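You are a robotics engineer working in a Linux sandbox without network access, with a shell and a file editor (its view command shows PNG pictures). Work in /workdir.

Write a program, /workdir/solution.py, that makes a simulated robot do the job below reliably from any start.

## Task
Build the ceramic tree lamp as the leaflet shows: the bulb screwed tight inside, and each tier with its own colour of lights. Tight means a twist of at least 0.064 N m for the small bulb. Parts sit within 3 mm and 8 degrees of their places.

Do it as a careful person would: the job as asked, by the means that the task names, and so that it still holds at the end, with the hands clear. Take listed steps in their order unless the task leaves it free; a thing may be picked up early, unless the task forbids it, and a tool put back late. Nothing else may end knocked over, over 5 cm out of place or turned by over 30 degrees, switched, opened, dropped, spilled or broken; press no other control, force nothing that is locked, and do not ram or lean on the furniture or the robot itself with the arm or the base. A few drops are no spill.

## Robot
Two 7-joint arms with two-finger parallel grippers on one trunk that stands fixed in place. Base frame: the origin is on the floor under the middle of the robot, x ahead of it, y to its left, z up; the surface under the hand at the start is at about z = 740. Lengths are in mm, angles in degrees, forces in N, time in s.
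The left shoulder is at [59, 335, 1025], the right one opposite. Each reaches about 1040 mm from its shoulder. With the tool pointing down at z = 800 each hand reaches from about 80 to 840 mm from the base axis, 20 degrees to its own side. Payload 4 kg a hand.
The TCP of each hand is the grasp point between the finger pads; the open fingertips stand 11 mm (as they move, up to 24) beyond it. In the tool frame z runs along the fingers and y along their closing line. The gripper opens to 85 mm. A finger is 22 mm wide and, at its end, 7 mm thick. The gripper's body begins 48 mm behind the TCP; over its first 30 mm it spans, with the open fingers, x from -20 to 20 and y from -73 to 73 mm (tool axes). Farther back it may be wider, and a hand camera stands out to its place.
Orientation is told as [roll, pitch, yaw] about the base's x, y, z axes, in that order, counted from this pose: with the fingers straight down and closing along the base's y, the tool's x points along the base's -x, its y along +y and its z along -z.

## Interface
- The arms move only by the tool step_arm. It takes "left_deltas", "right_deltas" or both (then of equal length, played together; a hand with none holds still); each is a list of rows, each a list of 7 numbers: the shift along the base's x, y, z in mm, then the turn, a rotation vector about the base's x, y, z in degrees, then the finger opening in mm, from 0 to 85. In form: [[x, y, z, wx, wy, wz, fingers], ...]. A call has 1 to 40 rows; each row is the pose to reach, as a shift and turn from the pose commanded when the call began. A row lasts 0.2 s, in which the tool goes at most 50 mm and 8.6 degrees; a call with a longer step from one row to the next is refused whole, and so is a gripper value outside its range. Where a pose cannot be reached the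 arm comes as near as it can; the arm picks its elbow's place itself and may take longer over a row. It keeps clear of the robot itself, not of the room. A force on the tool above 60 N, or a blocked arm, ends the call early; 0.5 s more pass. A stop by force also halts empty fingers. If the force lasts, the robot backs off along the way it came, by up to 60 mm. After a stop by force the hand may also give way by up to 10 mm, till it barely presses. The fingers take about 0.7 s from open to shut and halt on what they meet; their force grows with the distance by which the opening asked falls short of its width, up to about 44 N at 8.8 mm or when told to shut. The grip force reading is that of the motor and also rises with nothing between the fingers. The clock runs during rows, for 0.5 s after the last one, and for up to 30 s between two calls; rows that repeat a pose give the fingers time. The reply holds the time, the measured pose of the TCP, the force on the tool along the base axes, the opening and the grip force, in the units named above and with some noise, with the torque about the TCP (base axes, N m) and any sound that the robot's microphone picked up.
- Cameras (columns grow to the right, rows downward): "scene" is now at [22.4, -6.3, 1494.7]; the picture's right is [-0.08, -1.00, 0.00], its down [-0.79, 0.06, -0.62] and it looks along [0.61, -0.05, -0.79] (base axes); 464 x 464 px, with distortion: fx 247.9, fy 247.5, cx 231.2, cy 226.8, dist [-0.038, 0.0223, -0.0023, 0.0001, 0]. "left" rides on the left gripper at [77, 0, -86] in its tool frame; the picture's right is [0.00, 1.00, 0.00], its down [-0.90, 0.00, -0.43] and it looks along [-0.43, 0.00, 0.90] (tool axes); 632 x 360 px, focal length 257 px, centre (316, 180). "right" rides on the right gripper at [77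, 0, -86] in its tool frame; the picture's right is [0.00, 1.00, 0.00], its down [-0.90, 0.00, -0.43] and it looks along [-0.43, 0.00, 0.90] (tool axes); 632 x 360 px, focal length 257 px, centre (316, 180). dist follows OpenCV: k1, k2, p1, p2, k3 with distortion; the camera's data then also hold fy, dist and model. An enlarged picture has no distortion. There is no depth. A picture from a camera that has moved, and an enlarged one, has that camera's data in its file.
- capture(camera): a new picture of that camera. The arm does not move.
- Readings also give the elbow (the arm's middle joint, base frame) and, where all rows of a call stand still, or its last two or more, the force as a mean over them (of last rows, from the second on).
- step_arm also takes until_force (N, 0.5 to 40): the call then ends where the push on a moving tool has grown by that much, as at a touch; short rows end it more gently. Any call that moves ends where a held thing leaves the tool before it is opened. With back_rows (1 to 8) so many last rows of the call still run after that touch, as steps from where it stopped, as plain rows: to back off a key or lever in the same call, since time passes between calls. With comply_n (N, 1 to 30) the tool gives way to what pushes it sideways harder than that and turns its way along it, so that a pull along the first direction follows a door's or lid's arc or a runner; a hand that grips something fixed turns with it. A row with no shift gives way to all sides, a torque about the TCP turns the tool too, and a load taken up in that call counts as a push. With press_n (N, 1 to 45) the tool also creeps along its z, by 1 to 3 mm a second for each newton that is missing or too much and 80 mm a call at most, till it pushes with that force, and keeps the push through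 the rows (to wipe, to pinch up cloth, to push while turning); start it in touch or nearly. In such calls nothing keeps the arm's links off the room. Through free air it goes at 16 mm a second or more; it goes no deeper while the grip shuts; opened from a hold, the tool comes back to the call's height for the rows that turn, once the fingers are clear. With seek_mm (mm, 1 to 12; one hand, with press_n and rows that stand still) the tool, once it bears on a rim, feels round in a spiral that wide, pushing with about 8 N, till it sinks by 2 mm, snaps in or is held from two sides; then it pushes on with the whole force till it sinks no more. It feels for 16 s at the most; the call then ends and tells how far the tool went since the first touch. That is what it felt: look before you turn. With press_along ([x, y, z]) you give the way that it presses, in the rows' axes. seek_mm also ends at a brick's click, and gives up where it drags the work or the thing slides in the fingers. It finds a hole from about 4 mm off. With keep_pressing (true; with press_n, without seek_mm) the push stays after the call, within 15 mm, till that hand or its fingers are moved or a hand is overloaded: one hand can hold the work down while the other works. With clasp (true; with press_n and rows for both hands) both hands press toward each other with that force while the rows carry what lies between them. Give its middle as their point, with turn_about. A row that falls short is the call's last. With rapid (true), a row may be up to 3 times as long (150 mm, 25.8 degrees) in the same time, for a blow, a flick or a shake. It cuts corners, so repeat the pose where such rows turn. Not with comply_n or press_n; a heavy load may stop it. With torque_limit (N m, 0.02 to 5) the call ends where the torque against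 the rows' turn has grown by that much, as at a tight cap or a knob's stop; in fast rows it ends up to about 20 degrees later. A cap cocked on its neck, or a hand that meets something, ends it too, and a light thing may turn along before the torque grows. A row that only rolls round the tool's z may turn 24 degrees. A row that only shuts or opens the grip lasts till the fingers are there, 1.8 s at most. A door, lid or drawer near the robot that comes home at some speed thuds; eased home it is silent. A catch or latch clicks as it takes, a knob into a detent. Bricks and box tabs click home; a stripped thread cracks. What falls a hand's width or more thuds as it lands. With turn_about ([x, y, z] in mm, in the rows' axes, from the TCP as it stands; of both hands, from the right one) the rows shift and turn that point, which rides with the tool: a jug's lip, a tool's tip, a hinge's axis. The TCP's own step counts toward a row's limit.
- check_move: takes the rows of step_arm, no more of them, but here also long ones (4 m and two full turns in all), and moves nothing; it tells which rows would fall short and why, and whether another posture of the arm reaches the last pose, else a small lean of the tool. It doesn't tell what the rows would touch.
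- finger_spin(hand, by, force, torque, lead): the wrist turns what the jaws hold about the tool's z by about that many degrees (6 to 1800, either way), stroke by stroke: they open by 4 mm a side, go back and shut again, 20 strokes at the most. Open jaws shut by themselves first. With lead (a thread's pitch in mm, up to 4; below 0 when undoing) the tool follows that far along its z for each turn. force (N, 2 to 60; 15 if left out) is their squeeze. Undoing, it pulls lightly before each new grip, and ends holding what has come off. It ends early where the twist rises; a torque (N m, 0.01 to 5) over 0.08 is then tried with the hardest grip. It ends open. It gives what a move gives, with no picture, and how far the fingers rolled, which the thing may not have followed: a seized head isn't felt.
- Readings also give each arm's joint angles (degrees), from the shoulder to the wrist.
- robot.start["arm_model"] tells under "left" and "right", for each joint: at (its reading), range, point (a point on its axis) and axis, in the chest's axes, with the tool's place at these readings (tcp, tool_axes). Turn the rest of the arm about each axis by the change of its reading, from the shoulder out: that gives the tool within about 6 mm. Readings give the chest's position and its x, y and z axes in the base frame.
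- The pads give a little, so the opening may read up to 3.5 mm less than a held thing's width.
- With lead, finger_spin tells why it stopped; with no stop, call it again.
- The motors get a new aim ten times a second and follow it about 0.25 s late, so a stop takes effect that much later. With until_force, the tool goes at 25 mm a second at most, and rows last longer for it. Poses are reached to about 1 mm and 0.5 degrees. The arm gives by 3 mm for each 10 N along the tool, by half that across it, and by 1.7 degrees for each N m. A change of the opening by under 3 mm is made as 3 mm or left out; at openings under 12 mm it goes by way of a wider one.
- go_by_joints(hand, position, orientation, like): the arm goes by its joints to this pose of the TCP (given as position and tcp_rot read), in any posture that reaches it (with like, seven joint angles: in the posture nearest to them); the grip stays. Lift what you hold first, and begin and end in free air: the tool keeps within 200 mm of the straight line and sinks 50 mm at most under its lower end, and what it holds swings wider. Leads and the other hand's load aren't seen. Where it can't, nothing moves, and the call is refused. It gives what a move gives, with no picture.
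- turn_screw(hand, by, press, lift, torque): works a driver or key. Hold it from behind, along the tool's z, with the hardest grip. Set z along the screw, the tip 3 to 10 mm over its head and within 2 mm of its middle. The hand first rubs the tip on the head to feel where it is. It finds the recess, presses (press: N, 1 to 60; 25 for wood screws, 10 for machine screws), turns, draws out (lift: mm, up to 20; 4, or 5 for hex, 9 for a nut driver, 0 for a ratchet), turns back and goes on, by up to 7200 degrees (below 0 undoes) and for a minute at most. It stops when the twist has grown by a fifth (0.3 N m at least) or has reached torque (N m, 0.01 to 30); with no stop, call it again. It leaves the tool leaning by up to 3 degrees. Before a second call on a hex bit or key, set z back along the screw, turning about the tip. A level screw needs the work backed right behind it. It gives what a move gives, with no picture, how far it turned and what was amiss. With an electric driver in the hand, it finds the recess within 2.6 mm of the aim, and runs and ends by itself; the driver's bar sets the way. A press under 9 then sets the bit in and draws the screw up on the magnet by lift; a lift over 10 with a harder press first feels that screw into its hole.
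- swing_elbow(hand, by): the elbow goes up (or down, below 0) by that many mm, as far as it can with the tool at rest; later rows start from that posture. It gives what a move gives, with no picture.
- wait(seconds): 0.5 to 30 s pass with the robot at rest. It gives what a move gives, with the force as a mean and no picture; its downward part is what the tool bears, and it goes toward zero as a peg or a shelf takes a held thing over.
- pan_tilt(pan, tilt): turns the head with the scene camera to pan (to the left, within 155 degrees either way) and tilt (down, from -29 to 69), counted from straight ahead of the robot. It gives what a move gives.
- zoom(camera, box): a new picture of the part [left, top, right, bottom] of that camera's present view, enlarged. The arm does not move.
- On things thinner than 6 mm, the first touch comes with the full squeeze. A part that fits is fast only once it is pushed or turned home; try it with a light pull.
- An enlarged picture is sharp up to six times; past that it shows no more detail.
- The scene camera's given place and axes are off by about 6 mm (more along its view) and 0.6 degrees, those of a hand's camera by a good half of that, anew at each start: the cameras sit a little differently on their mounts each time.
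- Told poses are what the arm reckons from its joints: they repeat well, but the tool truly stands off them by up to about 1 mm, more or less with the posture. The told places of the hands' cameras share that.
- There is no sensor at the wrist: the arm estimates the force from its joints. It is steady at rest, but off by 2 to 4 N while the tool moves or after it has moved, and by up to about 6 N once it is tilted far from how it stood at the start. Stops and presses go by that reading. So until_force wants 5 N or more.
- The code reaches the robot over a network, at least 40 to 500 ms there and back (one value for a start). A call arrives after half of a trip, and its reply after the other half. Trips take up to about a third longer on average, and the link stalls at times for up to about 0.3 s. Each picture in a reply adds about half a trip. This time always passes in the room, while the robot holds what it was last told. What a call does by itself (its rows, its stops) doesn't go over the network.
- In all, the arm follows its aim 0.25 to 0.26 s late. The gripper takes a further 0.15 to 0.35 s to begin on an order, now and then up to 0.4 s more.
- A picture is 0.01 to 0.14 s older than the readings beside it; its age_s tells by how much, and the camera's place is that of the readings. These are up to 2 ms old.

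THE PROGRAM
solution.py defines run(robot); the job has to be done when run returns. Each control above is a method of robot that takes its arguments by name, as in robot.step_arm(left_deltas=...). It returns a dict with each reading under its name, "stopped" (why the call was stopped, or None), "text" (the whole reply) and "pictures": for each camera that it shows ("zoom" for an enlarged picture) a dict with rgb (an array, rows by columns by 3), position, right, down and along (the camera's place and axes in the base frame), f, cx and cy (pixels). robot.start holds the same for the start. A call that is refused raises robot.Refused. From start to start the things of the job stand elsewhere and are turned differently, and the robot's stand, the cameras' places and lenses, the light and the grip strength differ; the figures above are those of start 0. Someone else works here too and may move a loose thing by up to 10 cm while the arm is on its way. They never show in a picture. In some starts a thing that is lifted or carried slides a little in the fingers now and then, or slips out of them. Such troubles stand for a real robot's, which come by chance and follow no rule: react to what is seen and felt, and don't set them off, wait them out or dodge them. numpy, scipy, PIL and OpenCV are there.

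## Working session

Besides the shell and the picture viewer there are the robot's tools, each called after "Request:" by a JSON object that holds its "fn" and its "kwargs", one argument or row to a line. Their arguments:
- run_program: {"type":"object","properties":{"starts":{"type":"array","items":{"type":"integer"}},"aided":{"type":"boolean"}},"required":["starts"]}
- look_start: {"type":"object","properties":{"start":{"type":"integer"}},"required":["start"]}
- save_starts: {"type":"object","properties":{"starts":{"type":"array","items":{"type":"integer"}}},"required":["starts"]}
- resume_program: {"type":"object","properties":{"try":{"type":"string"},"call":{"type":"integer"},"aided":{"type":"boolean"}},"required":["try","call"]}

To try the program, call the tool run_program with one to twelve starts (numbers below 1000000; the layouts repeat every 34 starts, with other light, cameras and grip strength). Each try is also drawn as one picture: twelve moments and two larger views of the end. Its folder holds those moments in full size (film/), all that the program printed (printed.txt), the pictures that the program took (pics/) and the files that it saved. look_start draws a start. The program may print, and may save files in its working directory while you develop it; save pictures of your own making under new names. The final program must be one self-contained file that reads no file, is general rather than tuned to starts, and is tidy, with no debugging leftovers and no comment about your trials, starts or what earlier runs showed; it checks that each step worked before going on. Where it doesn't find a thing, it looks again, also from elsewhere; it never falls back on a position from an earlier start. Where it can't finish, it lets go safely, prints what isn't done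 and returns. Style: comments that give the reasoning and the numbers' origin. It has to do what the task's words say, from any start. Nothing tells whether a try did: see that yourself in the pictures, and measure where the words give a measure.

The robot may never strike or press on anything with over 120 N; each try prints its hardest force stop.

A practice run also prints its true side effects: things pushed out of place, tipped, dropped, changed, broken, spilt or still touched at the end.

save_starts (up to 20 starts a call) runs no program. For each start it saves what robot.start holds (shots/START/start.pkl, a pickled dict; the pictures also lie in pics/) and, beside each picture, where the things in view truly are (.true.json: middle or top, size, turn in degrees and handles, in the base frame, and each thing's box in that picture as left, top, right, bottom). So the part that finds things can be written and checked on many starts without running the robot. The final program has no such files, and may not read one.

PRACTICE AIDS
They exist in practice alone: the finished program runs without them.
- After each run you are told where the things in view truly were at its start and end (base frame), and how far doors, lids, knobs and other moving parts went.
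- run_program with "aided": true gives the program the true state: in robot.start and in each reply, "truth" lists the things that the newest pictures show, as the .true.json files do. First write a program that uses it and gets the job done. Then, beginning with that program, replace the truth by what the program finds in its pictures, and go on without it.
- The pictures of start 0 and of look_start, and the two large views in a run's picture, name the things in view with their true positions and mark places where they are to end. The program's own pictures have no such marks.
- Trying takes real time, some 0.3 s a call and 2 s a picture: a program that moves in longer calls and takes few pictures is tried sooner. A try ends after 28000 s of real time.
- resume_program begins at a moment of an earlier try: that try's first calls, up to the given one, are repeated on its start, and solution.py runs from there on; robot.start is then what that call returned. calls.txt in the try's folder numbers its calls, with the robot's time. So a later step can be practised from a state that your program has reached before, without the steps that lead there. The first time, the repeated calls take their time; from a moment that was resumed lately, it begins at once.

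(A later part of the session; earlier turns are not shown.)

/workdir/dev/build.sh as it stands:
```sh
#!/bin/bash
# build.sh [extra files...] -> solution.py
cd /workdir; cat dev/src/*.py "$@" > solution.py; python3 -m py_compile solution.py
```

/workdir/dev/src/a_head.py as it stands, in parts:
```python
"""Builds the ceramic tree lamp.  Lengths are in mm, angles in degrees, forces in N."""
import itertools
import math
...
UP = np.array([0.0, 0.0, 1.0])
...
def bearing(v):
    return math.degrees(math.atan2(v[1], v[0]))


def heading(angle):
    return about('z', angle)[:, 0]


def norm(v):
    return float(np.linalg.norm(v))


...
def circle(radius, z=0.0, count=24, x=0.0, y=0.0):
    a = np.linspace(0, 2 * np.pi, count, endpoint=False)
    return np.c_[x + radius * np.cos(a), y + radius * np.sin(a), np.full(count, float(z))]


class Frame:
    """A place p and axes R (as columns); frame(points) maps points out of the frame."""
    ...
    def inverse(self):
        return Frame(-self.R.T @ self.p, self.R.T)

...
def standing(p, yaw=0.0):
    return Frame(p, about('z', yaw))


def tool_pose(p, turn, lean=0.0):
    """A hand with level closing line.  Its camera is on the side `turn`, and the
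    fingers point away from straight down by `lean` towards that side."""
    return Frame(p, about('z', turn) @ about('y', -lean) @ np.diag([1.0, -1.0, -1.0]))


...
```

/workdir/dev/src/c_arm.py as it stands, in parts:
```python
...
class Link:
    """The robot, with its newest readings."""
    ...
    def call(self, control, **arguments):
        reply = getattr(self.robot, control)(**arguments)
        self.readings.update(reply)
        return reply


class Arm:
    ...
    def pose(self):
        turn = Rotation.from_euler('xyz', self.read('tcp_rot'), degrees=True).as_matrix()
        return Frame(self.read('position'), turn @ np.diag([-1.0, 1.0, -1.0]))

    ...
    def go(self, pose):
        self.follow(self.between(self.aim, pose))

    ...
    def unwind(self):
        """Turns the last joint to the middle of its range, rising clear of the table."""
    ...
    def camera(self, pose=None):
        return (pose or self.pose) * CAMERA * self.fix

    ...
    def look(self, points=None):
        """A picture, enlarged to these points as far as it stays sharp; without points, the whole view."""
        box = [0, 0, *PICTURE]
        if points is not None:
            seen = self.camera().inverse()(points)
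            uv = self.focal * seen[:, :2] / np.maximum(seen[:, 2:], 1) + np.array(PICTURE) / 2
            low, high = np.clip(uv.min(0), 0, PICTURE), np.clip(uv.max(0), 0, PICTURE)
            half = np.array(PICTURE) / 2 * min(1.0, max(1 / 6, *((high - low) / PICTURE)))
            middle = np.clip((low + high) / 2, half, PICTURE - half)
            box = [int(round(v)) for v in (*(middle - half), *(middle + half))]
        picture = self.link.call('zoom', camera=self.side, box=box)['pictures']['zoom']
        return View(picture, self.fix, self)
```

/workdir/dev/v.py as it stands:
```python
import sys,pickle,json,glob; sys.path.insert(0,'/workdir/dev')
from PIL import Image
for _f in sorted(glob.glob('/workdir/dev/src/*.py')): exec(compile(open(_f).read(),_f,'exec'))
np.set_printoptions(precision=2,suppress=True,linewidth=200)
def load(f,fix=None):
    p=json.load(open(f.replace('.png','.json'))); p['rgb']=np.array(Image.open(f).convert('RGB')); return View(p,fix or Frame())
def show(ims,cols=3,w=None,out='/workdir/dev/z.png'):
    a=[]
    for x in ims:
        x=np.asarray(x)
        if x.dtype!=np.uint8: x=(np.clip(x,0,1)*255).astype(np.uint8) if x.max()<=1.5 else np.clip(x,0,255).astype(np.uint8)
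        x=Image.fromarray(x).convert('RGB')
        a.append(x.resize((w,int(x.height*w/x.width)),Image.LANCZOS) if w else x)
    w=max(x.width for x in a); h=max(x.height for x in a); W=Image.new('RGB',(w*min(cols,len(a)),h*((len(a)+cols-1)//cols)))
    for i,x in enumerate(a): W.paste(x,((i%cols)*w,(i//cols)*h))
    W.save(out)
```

```bash
cd /workdir; cat > dev/src/b_view.py <<'E'

# ---------------------------------------------------------------- pictures

class View:
    """A picture without distortion and the camera that took it."""

    def __init__(self, picture, fix=Frame()):
        self.rgb = np.asarray(picture['rgb'])
        self.size = np.array(self.rgb.shape[1::-1])
        self.told = Frame(picture['position'], np.array([picture[k] for k in ('right', 'down', 'along')]).T)
        self.camera = self.told * fix
        self.f = float(picture['f'])
        self.middle = np.array([picture['cx'], picture['cy']]) - 0.5        # pixel 0 spans 0 to 1
        self.hidden = np.zeros(self.rgb.shape[:2], np.uint8)                # what the hand covers

    def project(self, points):
        seen = (np.asarray(points, float) - self.camera.p) @ self.camera.R
        return self.f * seen[..., :2] / np.maximum(seen[..., 2:], 1) + self.middle

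    def rays(self, uv):
        uv = (np.asarray(uv, float) - self.middle) / self.f
        return np.concatenate([uv, np.ones_like(uv[..., :1])], -1) @ self.camera.R.T

    def at_height(self, uv, z):
        rays = self.rays(uv)
        return self.camera.p + rays * (z - self.camera.p[2]) / np.minimum(rays[..., 2:], -1e-3)

    def scale(self, point):
        """Pixels to the mm at that point."""
        return self.f / max(1.0, (point - self.camera.p) @ self.camera.R[:, 2])

    def shows(self, points):
        uv = self.project(points)
        inside = np.all((uv > 0) & (uv < self.size - 1), axis=-1)
        u, v = np.moveaxis(np.clip(uv, 0, self.size - 1).astype(int), -1, 0)
        return inside & (self.hidden[v, u] == 0)

    def sample(self, image, points):
        """The image's values at a two-dimensional array of points."""
        return cv2.remap(image, self.project(points).astype(np.float32), None, cv2.INTER_LINEAR)

    def paint(self, image, pieces, value, wider=0):
        """Paints the outlines of convex pieces into an image of the picture's size."""
        for piece in pieces:
            outline = cv2.convexHull(np.clip(self.project(piece), -9999, 9999).astype(np.int32))
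            cv2.fillConvexPoly(image, outline, value)
            if wider:
                cv2.polylines(image, [outline], True, value, 2 * int(wider) + 1)

    @functools.cached_property
    def channels(self):
        return np.moveaxis(cv2.GaussianBlur(self.rgb.astype(np.float32), (0, 0), 0.8), 2, 0) + 2

    @functools.cached_property
    def pale(self):
        """Bright for white and for wood, dark for holes and strong colours."""
        return np.ascontiguousarray(np.minimum(self.channels[0], self.channels[1]))

    def mask(self, colour):
        """Where the picture has this colour.  The bounds are ratios, which shade hardly changes,
        and lie midway between the parts' colours and those of the table and the tray."""
        r, g, b = self.channels
        bright = np.percentile(r[::4, ::4], 85)
        found = {'red': lambda: (r > 2.5 * g) & (r > 2.5 * b) & (r > 0.2 * bright),
                 'blue': lambda: (b > 1.4 * g) & (b > 1.5 * r) & (b > 0.12 * bright),
                 'yellow': lambda: (g > 0.5 * r) & (g < r) & ((r + g) / 2 - 2 * b > 0.28 * bright),
                 'green': lambda: (g > 1.2 * r) & (g > 1.15 * b) & (g > 0.07 * bright),
                 'white': lambda: (b > 0.78 * r) & (g > 0.87 * r) & (g > 0.6 * bright)}[colour]()
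        return found.astype(np.uint8)


def plane_grid(frame, half, step):
    """Points on a square in the frame's xy plane: rows along y, columns along x."""
    line = np.arange(-round(half / step), round(half / step) + 1) * step
    x, y = np.meshgrid(line, line)
    return frame(np.stack([x, y, 0 * x], -1))


def hole_map(view, grid, step, radius):
    """How much each point of the grid looks like a dark hole with a pale rim all round, 0 to 1."""
    flat = view.sample(view.pale, grid)
    reach = math.ceil(1.9 * radius / step)
    y, x = np.mgrid[-reach:reach + 1, -reach:reach + 1] * step
    rim = (np.hypot(x, y) > 1.3 * radius) & (np.hypot(x, y) < 1.9 * radius)

    def mean(region):
        return cv2.filter2D(flat, -1, region.astype(np.float32) / region.sum())

    rims = np.min([mean(rim & (side >= 0)) for side in (x, -x, y, -y)], axis=0)
    return np.maximum(rims - mean(np.hypot(x, y) < 0.85 * radius), 0) / (rims + 25) * view.shows(grid)


def fit_ring(view, frame, radius, dark_inside=True):
    """The middle of a round edge near the frame's origin and in its xy plane, or None."""
    ways, radii = circle(1, count=48), np.linspace(0.6, 1.4, 41) * radius
    middle = np.zeros(3)
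    for _ in range(3):
        spokes = frame(middle + ways[:, None] * radii[:, None])
        rise = np.gradient(cv2.GaussianBlur(view.sample(view.pale, spokes), (7, 1), 0), axis=1)
        rise *= 1 if dark_inside else -1
        edge = radii[rise.argmax(1)]
        usable = (rise.max(1) > 0.25 * np.percentile(rise.max(1), 75)) & view.shows(spokes).all(1)
        terms, slop = np.c_[ways[:, :2], np.ones(48)], 0.04 * radius + 0.3 / view.scale(frame.p)
        weight = usable * 1.0
        for width in (6, 4, 2, 1, 1):
            x, y, size = np.linalg.lstsq(terms * weight[:, None], edge * weight, rcond=None)[0]
            miss = np.abs(terms @ (x, y, size) - edge)
            weight = usable / (1 + (miss / (width * slop)) ** 2)
        middle = middle + (x, y, 0)
    if np.mean(usable & (miss < 1.5 * slop)) < 0.6 or abs(size / radius - 1) > 0.22:
        return None
    return frame(middle)


def find_hole(view, frame, radius, within):
    """The middle of a dark round hole up to `within` from the frame's origin, or None."""
    step = radius / 5
    grid = plane_grid(frame, within + 2 * radius, step)
    score = hole_map(view, grid, step, radius) * (np.linalg.norm(grid - frame.p, axis=-1) <= within)
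    if score.max() < 0.25:
        return None
    return fit_ring(view, Frame(grid.reshape(-1, 3)[score.argmax()], frame.R), radius)


def fit_outline(view, mask, pieces, pose_of, spread):
    """Fits the outline of convex pieces to a mask.  pose_of(x) is their pose for the unknowns
    x, which are expected within `spread` of 0.  Returns the pose and the overlap, 0 to 1."""
    first = pose_of(np.zeros(len(spread)))
    corners = view.project(first(np.vstack(pieces)))
    span = np.ptp(corners, axis=0).max()
    low = np.maximum(corners.min(0) - 0.3 * span, 0).astype(int)
    high = np.minimum(corners.max(0) + 0.3 * span, view.size).astype(int)
    if (high - low).min() < 4:
        return first, 0.0
    cell = max(1.0, span / 48)                      # 48 cells along the thing are plenty
    size = np.maximum(2, (high - low) / cell).astype(int)
    seen, hidden = (cv2.resize(image[low[1]:high[1], low[0]:high[0]].astype(np.float32), tuple(size),
                               interpolation=cv2.INTER_AREA) for image in (mask, view.hidden))
    cells = (np.argwhere(hidden < 0.2)[:, ::-1] + 0.5) * (high - low) / size + low - 0.5

    def depth(pose):
        """How far each cell lies outside the outline, in cells."""
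        nearest = np.full(len(cells), np.inf)
        for piece in pieces:
            uv = view.project(pose(piece))
            hull = uv[cv2.convexHull(uv.astype(np.float32), returnPoints=False)[:, 0]]
            sides = np.roll(hull, -1, 0) - hull
            normals = sides[:, ::-1] * (1, -1) / np.maximum(np.hypot(*sides.T), 1e-9)[:, None]
            nearest = np.minimum(nearest, (cells @ normals.T - (hull * normals).sum(1)).max(1))
        return nearest / cell

    x = np.zeros(len(spread))
    for blur in (3.0, 0.8):
        soft = cv2.GaussianBlur(seen, (0, 0), blur)[hidden < 0.2]
        x = least_squares(lambda x: np.r_[0.5 - 0.5 * np.tanh(0.85 * depth(pose_of(x)) / blur) - soft, x / spread],
                          x, x_scale=spread, max_nfev=12, ftol=1e-3).x
    outside, seen = depth(pose_of(x)), seen[hidden < 0.2]
    inside, near = outside < 0, outside < 0.12 * span / cell + 1
    return pose_of(x), float(seen[inside].sum() / max(inside.sum() + seen[near & ~inside].sum(), 12))
E
sed -i 's/^import itertools/import functools\nimport itertools/' dev/src/a_head.py
sed -i 's/return View(picture, self.fix, self)/return View(picture, self.fix)/' dev/src/c_arm.py
cat > dev/e7.py <<'E'

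def overview(link, centre):
    """One large picture of the table from the head, put together from nine enlarged ones."""
    whole = View(link.call('capture', camera='scene')['pictures']['scene'])
    middle, side = whole.project(centre), int(330 * whole.scale(centre))
    tiles = []
    for offset in itertools.product((0, -1, 1), repeat=2):
        corner = np.round(middle + (np.array(offset) - 0.5) * side).astype(int)
        box = [int(v) for v in (*(corner - 2), *(corner + side + 2))]
        tiles.append(link.call('zoom', camera='scene', box=box)['pictures']['zoom'])
    first, width = tiles[0], len(tiles[0]['rgb'])
    margin = int(0.9 * width)
    large = View(dict(first, rgb=np.zeros((width + 2 * margin,) * 2 + (3,), np.uint8),
                      cx=first['cx'] + margin, cy=first['cy'] + margin))
    for tile in map(View, tiles[::-1]):
        ratio = large.f / tile.f
        shift = large.middle - ratio * tile.middle
        cv2.warpAffine(tile.rgb, np.c_[ratio * np.eye(2), shift], tuple(large.size), large.rgb,
                       borderMode=cv2.BORDER_TRANSPARENT)
    return large

def run(robot):
    import sys,pickle; sys.stdout=open('log.txt','w',buffering=1)
    link=Link(robot); arms=[Arm(link,s) for s in('left','right')]; out=[]
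    v=View(robot.start['pictures']['scene']); r,g,b=v.rgb.astype(float).transpose(2,0,1)
    X=v.at_height(np.argwhere((g>1.45*r)&(g>1.15*b)&(g>25))[:,::-1],765); C=X[np.hypot(X[:,0],X[:,1])<1000].mean(0)
    for a in arms:
        a.unwind(); be=bearing(C)+50*a.sign
        a.go(tool_pose(a.shoulder+300*heading(be)+UP*55,be))
    link.call('pan_tilt',pan=bearing(C),tilt=math.degrees(math.atan2(1495-800,norm(C[:2]))))
    v=overview(link,C+UP*50)
    pickle.dump(dict(rgb=v.rgb,position=v.told.p,right=v.told.R[:,0],down=v.told.R[:,1],along=v.told.R[:,2],f=v.f,cx=v.middle[0]+.5,cy=v.middle[1]+.5),open('over.pkl','wb'))
E
dev/build.sh dev/e7.py
```

```text
(no output)
```

Request:
{"fn": "run_program", "kwargs": {
  "starts": [0,2,3,9,11,33,49,56]
}}

```text
start 0: the program ran to its end; ended at 23 s after 17 calls; force stops 0; side effects: none; picture: runs/012_start0/film.png
truly, at the start (base frame, mm): lamp base middle [698.0, -122.0, 763.0], turned -134.0 degrees; large tree tier middle [857.0, 6.0, 770.0], turned 5.0 degrees; red twist light middle [422.0, -84.0, 758.0], turned 122.0 degrees; red twist light middle [637.0, -239.0, 758.0], turned -33.0 degrees; red twist light middle [756.0, 132.0, 758.0], turned -130.0 degrees; red twist light middle [805.0, 167.0, 758.0], turned 35.0 degrees; medium tree tier middle [573.0, -322.0, 769.0], turned 138.0 degrees; yellow twist light middle [783.0, -202.0, 758.0], turned -106.0 degrees; yellow twist light middle [704.0, -246.0, 758.0], turned -66.0 degrees; yellow twist light middle [366.0, -132.0, 758.0], turned 110.0 degrees; yellow twist light middle [513.0, -232.0, 758.0], turned 171.0 degrees; small tree tier middle [385.0, -220.0, 768.0], turned 39.0 degrees; blue twist light middle [588.0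, 15.0, 765.0], turned -135.0 degrees; blue twist light middle [450.0, -327.0, 758.0], turned -145.0 degrees; blue twist light middle [611.0, -174.0, 758.0], turned -149.0 degrees; blue twist light middle [568.0, -184.0, 758.0], turned -42.0 degrees
truly, at the end (base frame, mm): lamp base middle [698.0, -122.0, 763.0], turned -134.0 degrees; large tree tier middle [857.0, 6.0, 770.0], turned 5.0 degrees; red twist light middle [422.0, -84.0, 758.0], turned 122.0 degrees; red twist light middle [637.0, -239.0, 758.0], turned -33.0 degrees; red twist light middle [756.0, 132.0, 758.0], turned -130.0 degrees; red twist light middle [805.0, 167.0, 758.0], turned 35.0 degrees; medium tree tier middle [573.0, -322.0, 769.0], turned 138.0 degrees; yellow twist light middle [783.0, -202.0, 758.0], turned -106.0 degrees; yellow twist light middle [704.0, -246.0, 758.0], turned -66.0 degrees; yellow twist light middle [366.0, -132.0, 758.0], turned 110.0 degrees; yellow twist light middle [513.0, -232.0, 758.0], turned 171.0 degrees; small tree tier middle [385.0, -220.0, 768.0], turned 39.0 degrees; blue twist light middle [588.0, 15.0, 765.0], turned -135.0 degrees; blue twist light middle [450.0, -327.0, 758.0], turned -145.0 degrees; blue twist light middle [611.0, -174.0, 758.0], turned -149.0 degrees; blue twist light middle [568.0, -184.0, 758.0], turned -42.0 degrees

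start 2: the program ran to its end; ended at 21 s after 17 calls; force stops 0; side effects: none; picture: runs/012_start2/film.png
truly, at the start (base frame, mm): lamp base middle [689.0, -187.0, 763.0], turned -135.0 degrees; large tree tier middle [852.0, -88.0, 770.0], turned -134.0 degrees; red twist light middle [775.0, 142.0, 758.0], turned 101.0 degrees; red twist light middle [474.0, -91.0, 758.0], turned 55.0 degrees; red twist light middle [352.0, -287.0, 758.0], turned 6.0 degrees; red twist light middle [807.0, -198.0, 758.0], turned -80.0 degrees; medium tree tier middle [573.0, -301.0, 769.0], turned -127.0 degrees; yellow twist light middle [729.0, -287.0, 758.0], turned 75.0 degrees; yellow twist light middle [624.0, 49.0, 758.0], turned 87.0 degrees; yellow twist light middle [587.0, -173.0, 758.0], turned 114.0 degrees; yellow twist light middle [540.0, -28.0, 758.0], turned 155.0 degrees; small tree tier middle [433.0, -356.0, 768.0], turned -64.0 degrees; blue twist light middle [577.0, 11.0, 758.0], turned -101.0 degrees; blue twist light middle [366.0, -223.0, 758.0], turned -53.0 degrees; blue twist light middle [428.0, -247.0, 758.0], turned 85.0 degrees; blue twist light middle [389.0, -203.0, 758.0], turned -74.0 degrees
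truly, at the end (base frame, mm): lamp base middle [689.0, -187.0, 763.0], turned -135.0 degrees; large tree tier middle [852.0, -88.0, 770.0], turned -134.0 degrees; red twist light middle [775.0, 142.0, 758.0], turned 101.0 degrees; red twist light middle [474.0, -91.0, 758.0], turned 55.0 degrees; red twist light middle [352.0, -287.0, 758.0], turned 6.0 degrees; red twist light middle [807.0, -198.0, 758.0], turned -80.0 degrees; medium tree tier middle [573.0, -301.0, 769.0], turned -127.0 degrees; yellow twist light middle [729.0, -287.0, 758.0], turned 75.0 degrees; yellow twist light middle [624.0, 49.0, 758.0], turned 87.0 degrees; yellow twist light middle [587.0, -173.0, 758.0], turned 114.0 degrees; yellow twist light middle [540.0, -28.0, 758.0], turned 155.0 degrees; small tree tier middle [433.0, -356.0, 768.0], turned -64.0 degrees; blue twist light middle [577.0, 11.0, 758.0], turned -101.0 degrees; blue twist light middle [366.0, -223.0, 758.0], turned -53.0 degrees; blue twist light middle [428.0, -247.0, 758.0], turned 85.0 degrees; blue twist light middle [389.0, -203.0, 758.0], turned -74.0 degrees

start 3: the program ran to its end; ended at 24 s after 17 calls; force stops 0; side effects: none; picture: runs/012_start3/film.png
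truly, at the start (base frame, mm): lamp base middle [715.0, -133.0, 763.0], turned -142.0 degrees; large tree tier middle [859.0, 0.0, 770.0], turned 25.0 degrees; red twist light middle [477.0, -42.0, 758.0], turned -88.0 degrees; red twist light middle [602.0, 93.0, 758.0], turned -167.0 degrees; red twist light middle [512.0, 3.0, 758.0], turned -106.0 degrees; red twist light middle [654.0, 156.0, 758.0], turned 10.0 degrees; medium tree tier middle [594.0, -248.0, 769.0], turned -141.0 degrees; yellow twist light middle [540.0, 20.0, 758.0], turned -53.0 degrees; yellow twist light middle [651.0, -42.0, 758.0], turned 141.0 degrees; yellow twist light middle [411.0, -89.0, 758.0], turned 109.0 degrees; yellow twist light middle [747.0, 123.0, 758.0], turned 158.0 degrees; small tree tier middle [407.0, -225.0, 768.0], turned -47.0 degrees; blue twist light middle [715.0, 144.0, 758.0], turned -122.0 degrees; blue twist light middle [395.0, -141.0, 758.0], turned 51.0 degrees; blue twist light middle [744.0, 223.0, 758.0], turned 12.0 degrees; blue twist light middle [528.0, -107.0, 765.0], turned -135.0 degrees
truly, at the end (base frame, mm): lamp base middle [715.0, -133.0, 763.0], turned -142.0 degrees; large tree tier middle [859.0, 0.0, 770.0], turned 25.0 degrees; red twist light middle [477.0, -42.0, 758.0], turned -88.0 degrees; red twist light middle [602.0, 93.0, 758.0], turned -167.0 degrees; red twist light middle [512.0, 3.0, 758.0], turned -106.0 degrees; red twist light middle [654.0, 156.0, 758.0], turned 10.0 degrees; medium tree tier middle [594.0, -248.0, 769.0], turned -141.0 degrees; yellow twist light middle [540.0, 20.0, 758.0], turned -53.0 degrees; yellow twist light middle [651.0, -42.0, 758.0], turned 141.0 degrees; yellow twist light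 middle [411.0, -89.0, 758.0], turned 109.0 degrees; yellow twist light middle [747.0, 123.0, 758.0], turned 158.0 degrees; small tree tier middle [407.0, -225.0, 768.0], turned -47.0 degrees; blue twist light middle [715.0, 144.0, 758.0], turned -122.0 degrees; blue twist light middle [395.0, -141.0, 758.0], turned 51.0 degrees; blue twist light middle [744.0, 223.0, 758.0], turned 12.0 degrees; blue twist light middle [528.0, -107.0, 765.0], turned -135.0 degrees

start 9: the program ran to its end; ended at 21 s after 17 calls; force stops 0; side effects: none; picture: runs/012_start9/film.png
truly, at the start (base frame, mm): lamp base middle [605.0, -112.0, 763.0], turned -130.0 degrees; large tree tier middle [776.0, -4.0, 770.0], turned -140.0 degrees; red twist light middle [654.0, 146.0, 758.0], turned -139.0 degrees; red twist light middle [631.0, -253.0, 758.0], turned 46.0 degrees; red twist light middle [395.0, -200.0, 758.0], turned -83.0 degrees; medium tree tier middle [506.0, -254.0, 769.0], turned -134.0 degrees; yellow twist light middle [442.0, 6.0, 758.0], turned 162.0 degrees; yellow twist light middle [477.0, 39.0, 758.0], turned -104.0 degrees; yellow twist light middle [383.0, -40.0, 758.0], turned -44.0 degrees; yellow twist light middle [828.0, 94.0, 758.0], turned 140.0 degrees; small tree tier middle [374.0, -302.0, 768.0], turned -131.0 degrees; blue twist light middle [668.0, 216.0, 758.0], turned -59.0 degrees; blue twist light middle [507.0, 80.0, 758.0], turned -29.0 degrees; tree tip middle [710.0, 121.0, 761.0], turned -145.0 degrees; star middle [403.0, -130.0, 774.0], turned -135.0 degrees; small bulb middle [750.0, -164.0, 751.0], turned -135.0 degrees
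truly, at the end (base frame, mm): lamp base middle [605.0, -112.0, 763.0], turned -130.0 degrees; large tree tier middle [776.0, -4.0, 770.0], turned -140.0 degrees; red twist light middle [654.0, 146.0, 758.0], turned -139.0 degrees; red twist light middle [631.0, -253.0, 758.0], turned 46.0 degrees; red twist light middle [395.0, -200.0, 758.0], turned -83.0 degrees; medium tree tier middle [506.0, -254.0, 769.0], turned -134.0 degrees; yellow twist light middle [442.0, 6.0, 758.0], turned 162.0 degrees; yellow twist light middle [477.0, 39.0, 758.0], turned -104.0 degrees; yellow twist light middle [383.0, -40.0, 758.0], turned -44.0 degrees; yellow twist light middle [828.0, 94.0, 758.0], turned 140.0 degrees; small tree tier middle [374.0, -302.0, 768.0], turned -131.0 degrees; blue twist light middle [668.0, 216.0, 758.0], turned -59.0 degrees; blue twist light middle [507.0, 80.0, 758.0], turned -29.0 degrees; blue twist light middle [337.0, -208.0, 758.0], turned -12.0 degrees; blue twist light middle [346.0, -152.0, 758.0], turned 28.0 degrees; tree tip middle [710.0, 121.0, 761.0], turned -145.0 degrees

start 11: the program ran to its end; ended at 25 s after 17 calls; force stops 0; side effects: none; picture: runs/012_start11/film.png
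truly, at the start (base frame, mm): lamp base middle [468.0, 267.0, 763.0], turned -92.0 degrees; large tree tier middle [523.0, 443.0, 770.0], turned -86.0 degrees; red twist light middle [466.0, 553.0, 758.0], turned 128.0 degrees; red twist light middle [597.0, 262.0, 758.0], turned 147.0 degrees; red twist light middle [258.0, 43.0, 758.0], turned -44.0 degrees; medium tree tier middle [497.0, 101.0, 769.0], turned -6.0 degrees; yellow twist light middle [398.0, 373.0, 758.0], turned -103.0 degrees; yellow twist light middle [247.0, 88.0, 758.0], turned 113.0 degrees; yellow twist light middle [255.0, 200.0, 758.0], turned 90.0 degrees; small tree tier middle [351.0, -4.0, 768.0], turned -84.0 degrees; blue twist light middle [261.0, 480.0, 758.0], turned 116.0 degrees; blue twist light middle [290.0, -85.0, 758.0], turned 28.0 degrees; blue twist light middle [584.0, 213.0, 758.0], turned -156.0 degrees; blue twist light middle [439.0, -11.0, 758.0], turned -90.0 degrees; tree tip middle [374.0, 565.0, 761.0], turned 11.0 degrees; star middle [327.0, 93.0, 774.0], turned -90.0 degrees
truly, at the end (base frame, mm): lamp base middle [468.0, 267.0, 763.0], turned -92.0 degrees; large tree tier middle [523.0, 443.0, 770.0], turned -86.0 degrees; red twist light middle [466.0, 553.0, 758.0], turned 128.0 degrees; red twist light middle [597.0, 262.0, 758.0], turned 147.0 degrees; red twist light middle [258.0, 43.0, 758.0], turned -44.0 degrees; medium tree tier middle [497.0, 101.0, 769.0], turned -6.0 degrees; yellow twist light middle [398.0, 373.0, 758.0], turned -103.0 degrees; yellow twist light middle [247.0, 88.0, 758.0], turned 113.0 degrees; yellow twist light middle [255.0, 200.0, 758.0], turned 90.0 degrees; small tree tier middle [351.0, -4.0, 768.0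], turned -84.0 degrees; blue twist light middle [290.0, -85.0, 758.0], turned 28.0 degrees; blue twist light middle [584.0, 213.0, 758.0], turned -156.0 degrees; blue twist light middle [439.0, -11.0, 758.0], turned -90.0 degrees; tree tip middle [374.0, 565.0, 761.0], turned 11.0 degrees; star middle [327.0, 93.0, 774.0], turned -90.0 degrees; small bulb middle [353.0, 486.0, 751.0], turned 164.0 degrees

start 33: the program ran to its end; ended at 29 s after 17 calls; force stops 0; side effects: none; picture: runs/012_start33/film.png
truly, at the start (base frame, mm): lamp base middle [669.0, -80.0, 763.0], turned 65.0 degrees; large tree tier middle [789.0, 71.0, 770.0], turned -55.0 degrees; red twist light middle [676.0, 294.0, 758.0], turned 9.0 degrees; red twist light middle [650.0, 224.0, 758.0], turned -111.0 degrees; red twist light middle [496.0, -104.0, 758.0], turned 143.0 degrees; medium tree tier middle [514.0, -226.0, 769.0], turned -137.0 degrees; yellow twist light middle [591.0, 237.0, 758.0], turned -29.0 degrees; yellow twist light middle [340.0, -25.0, 758.0], turned -173.0 degrees; yellow twist light middle [397.0, -233.0, 758.0], turned -38.0 degrees; yellow twist light middle [624.0, 54.0, 758.0], turned -169.0 degrees; small tree tier middle [326.0, -180.0, 768.0], turned -38.0 degrees; blue twist light middle [679.0, 180.0, 758.0], turned 17.0 degrees; blue twist light middle [462.0, 87.0, 758.0], turned 30.0 degrees; blue twist light middle [708.0, 272.0, 758.0], turned 16.0 degrees; blue twist light middle [309.0, -72.0, 758.0], turned 28.0 degrees; tree tip middle [729.0, 213.0, 761.0], turned -127.0 degrees
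truly, at the end (base frame, mm): lamp base middle [669.0, -80.0, 763.0], turned 65.0 degrees; large tree tier middle [789.0, 71.0, 770.0], turned -55.0 degrees; red twist light middle [676.0, 294.0, 758.0], turned 9.0 degrees; red twist light middle [650.0, 224.0, 758.0], turned -111.0 degrees; red twist light middle [496.0, -104.0, 758.0], turned 143.0 degrees; medium tree tier middle [514.0, -226.0, 769.0], turned -137.0 degrees; yellow twist light middle [591.0, 237.0, 758.0], turned -29.0 degrees; yellow twist light middle [397.0, -233.0, 758.0], turned -38.0 degrees; yellow twist light middle [624.0, 54.0, 758.0], turned -169.0 degrees; small tree tier middle [326.0, -180.0, 768.0], turned -38.0 degrees; blue twist light middle [679.0, 180.0, 758.0], turned 17.0 degrees; blue twist light middle [462.0, 87.0, 758.0], turned 30.0 degrees; blue twist light middle [708.0, 272.0, 758.0], turned 16.0 degrees; tree tip middle [729.0, 213.0, 761.0], turned -127.0 degrees; star middle [403.0, -59.0, 774.0], turned -135.0 degrees; small bulb middle [510.0, 155.0, 751.0], turned -167.0 degrees

start 49: the program ran to its end; ended at 22 s after 17 calls; force stops 0; side effects: none; picture: runs/012_start49/film.png
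truly, at the start (base frame, mm): lamp base middle [707.0, -76.0, 763.0], turned 40.0 degrees; large tree tier middle [856.0, 44.0, 770.0], turned -139.0 degrees; red twist light middle [817.0, 160.0, 758.0], turned 141.0 degrees; red twist light middle [361.0, -92.0, 758.0], turned -54.0 degrees; red twist light middle [583.0, 151.0, 758.0], turned -93.0 degrees; red twist light middle [629.0, -143.0, 758.0], turned -24.0 degrees; medium tree tier middle [562.0, -241.0, 769.0], turned -39.0 degrees; yellow twist light middle [740.0, 288.0, 758.0], turned -169.0 degrees; yellow twist light middle [433.0, 9.0, 758.0], turned 124.0 degrees; yellow twist light middle [594.0, -43.0, 758.0], turned 50.0 degrees; yellow twist light middle [528.0, 80.0, 758.0], turned 65.0 degrees; small tree tier middle [425.0, -158.0, 768.0], turned -116.0 degrees; blue twist light middle [698.0, 245.0, 758.0], turned -177.0 degrees; blue twist light middle [739.0, 81.0, 758.0], turned 122.0 degrees; blue twist light middle [484.0, 71.0, 758.0], turned 18.0 degrees; blue twist light middle [532.0, -140.0, 758.0], turned -41.0 degrees
truly, at the end (base frame, mm): lamp base middle [707.0, -76.0, 763.0], turned 40.0 degrees; large tree tier middle [856.0, 44.0, 770.0], turned -139.0 degrees; red twist light middle [817.0, 160.0, 758.0], turned 141.0 degrees; red twist light middle [361.0, -92.0, 758.0], turned -54.0 degrees; red twist light middle [583.0, 151.0, 758.0], turned -93.0 degrees; red twist light middle [629.0, -143.0, 758.0], turned -24.0 degrees; medium tree tier middle [562.0, -241.0, 769.0], turned -39.0 degrees; yellow twist light middle [740.0, 288.0, 758.0], turned -169.0 degrees; yellow twist light middle [433.0, 9.0, 758.0], turned 124.0 degrees; yellow twist light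 middle [594.0, -43.0, 758.0], turned 50.0 degrees; yellow twist light middle [528.0, 80.0, 758.0], turned 65.0 degrees; small tree tier middle [425.0, -158.0, 768.0], turned -116.0 degrees; blue twist light middle [698.0, 245.0, 758.0], turned -177.0 degrees; blue twist light middle [739.0, 81.0, 758.0], turned 122.0 degrees; blue twist light middle [484.0, 71.0, 758.0], turned 18.0 degrees; blue twist light middle [532.0, -140.0, 758.0], turned -41.0 degrees

start 56: the program ran to its end; ended at 22 s after 17 calls; force stops 0; side effects: none; picture: runs/012_start56/film.png
truly, at the start (base frame, mm): lamp base middle [470.0, 255.0, 763.0], turned -90.0 degrees; large tree tier middle [504.0, 455.0, 770.0], turned 38.0 degrees; red twist light middle [403.0, 149.0, 758.0], turned -10.0 degrees; red twist light middle [348.0, 191.0, 765.0], turned -90.0 degrees; red twist light middle [541.0, 143.0, 758.0], turned 68.0 degrees; red twist light middle [249.0, 14.0, 758.0], turned -166.0 degrees; medium tree tier middle [497.0, -4.0, 769.0], turned -14.0 degrees; yellow twist light middle [306.0, 320.0, 765.0], turned -90.0 degrees; yellow twist light middle [608.0, 253.0, 758.0], turned -62.0 degrees; yellow twist light middle [258.0, 65.0, 758.0], turned 105.0 degrees; yellow twist light middle [267.0, 344.0, 758.0], turned 146.0 degrees; small tree tier middle [341.0, -29.0, 768.0], turned -47.0 degrees; blue twist light middle [585.0, 136.0, 758.0], turned 35.0 degrees; blue twist light middle [555.0, 296.0, 758.0], turned -56.0 degrees; blue twist light middle [267.0, 304.0, 758.0], turned -16.0 degrees; blue twist light middle [472.0, 166.0, 758.0], turned -61.0 degrees
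truly, at the end (base frame, mm): lamp base middle [470.0, 255.0, 763.0], turned -90.0 degrees; large tree tier middle [504.0, 455.0, 770.0], turned 38.0 degrees; red twist light middle [403.0, 149.0, 758.0], turned -10.0 degrees; red twist light middle [348.0, 191.0, 765.0], turned -90.0 degrees; red twist light middle [541.0, 143.0, 758.0], turned 68.0 degrees; red twist light middle [249.0, 14.0, 758.0], turned -166.0 degrees; medium tree tier middle [497.0, -4.0, 769.0], turned -14.0 degrees; yellow twist light middle [608.0, 253.0, 758.0], turned -62.0 degrees; yellow twist light middle [258.0, 65.0, 758.0], turned 105.0 degrees; yellow twist light middle [267.0, 344.0, 758.0], turned 146.0 degrees; small tree tier middle [341.0, -29.0, 768.0], turned -47.0 degrees; blue twist light middle [585.0, 136.0, 758.0], turned 35.0 degrees; blue twist light middle [555.0, 296.0, 758.0], turned -56.0 degrees; blue twist light middle [267.0, 304.0, 758.0], turned -16.0 degrees; blue twist light middle [472.0, 166.0, 758.0], turned -61.0 degrees; tree tip middle [349.0, 497.0, 761.0], turned 95.0 degrees
```

```bash
cd /workdir
cat > dev/t5.py <<'E'
from v import *
v=View(pickle.load(open('runs/012_start0/over.pkl','rb')))
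F=standing((560,0,757),-45)
G=plane_grid(F,520,0.7); flat=v.sample(v.rgb,G)[::-1]
H=hole_map(v,G,0.7,3)
from scipy.ndimage import maximum_filter
pk=np.argwhere((H==maximum_filter(H,15))&(H>0.3))
L=F.inverse()(G[pk[:,0],pk[:,1]])
for l,p in zip(L,pk):
    if abs(l[0])<260 and abs(l[1])<90: print(l[:2],round(H[tuple(p)],2))
print(len(pk))
ms=[v.mask(c) for c in('red','blue','yellow','green','white')]
o=np.zeros_like(v.rgb)
for m,c in zip(ms,((255,0,0),(0,80,255),(255,220,0),(0,160,0),(255,255,255))): o[m>0]=c
show([v.rgb,o],2,800)
E
python3 dev/t5.py
```

```text
[  0.7 -83.3] 0.66
[ 43.4 -83.3] 0.65
[158.9 -65.8] 0.36
[  0.7 -39.9] 0.64
[ 43.4 -39.9] 0.66
[120.4 -25.2] 0.33
[111.3 -14. ] 0.31
[105.7  -2.8] 0.31
[0.  2.8] 0.62
[43.4  3.5] 0.63
[-63.7   9.8] 0.37
[105.   23.1] 0.35
[43.4 46.2] 0.62
[10.5 58.1] 0.5
[ 0.  89.6] 0.57
[42.7 89.6] 0.59
88
```

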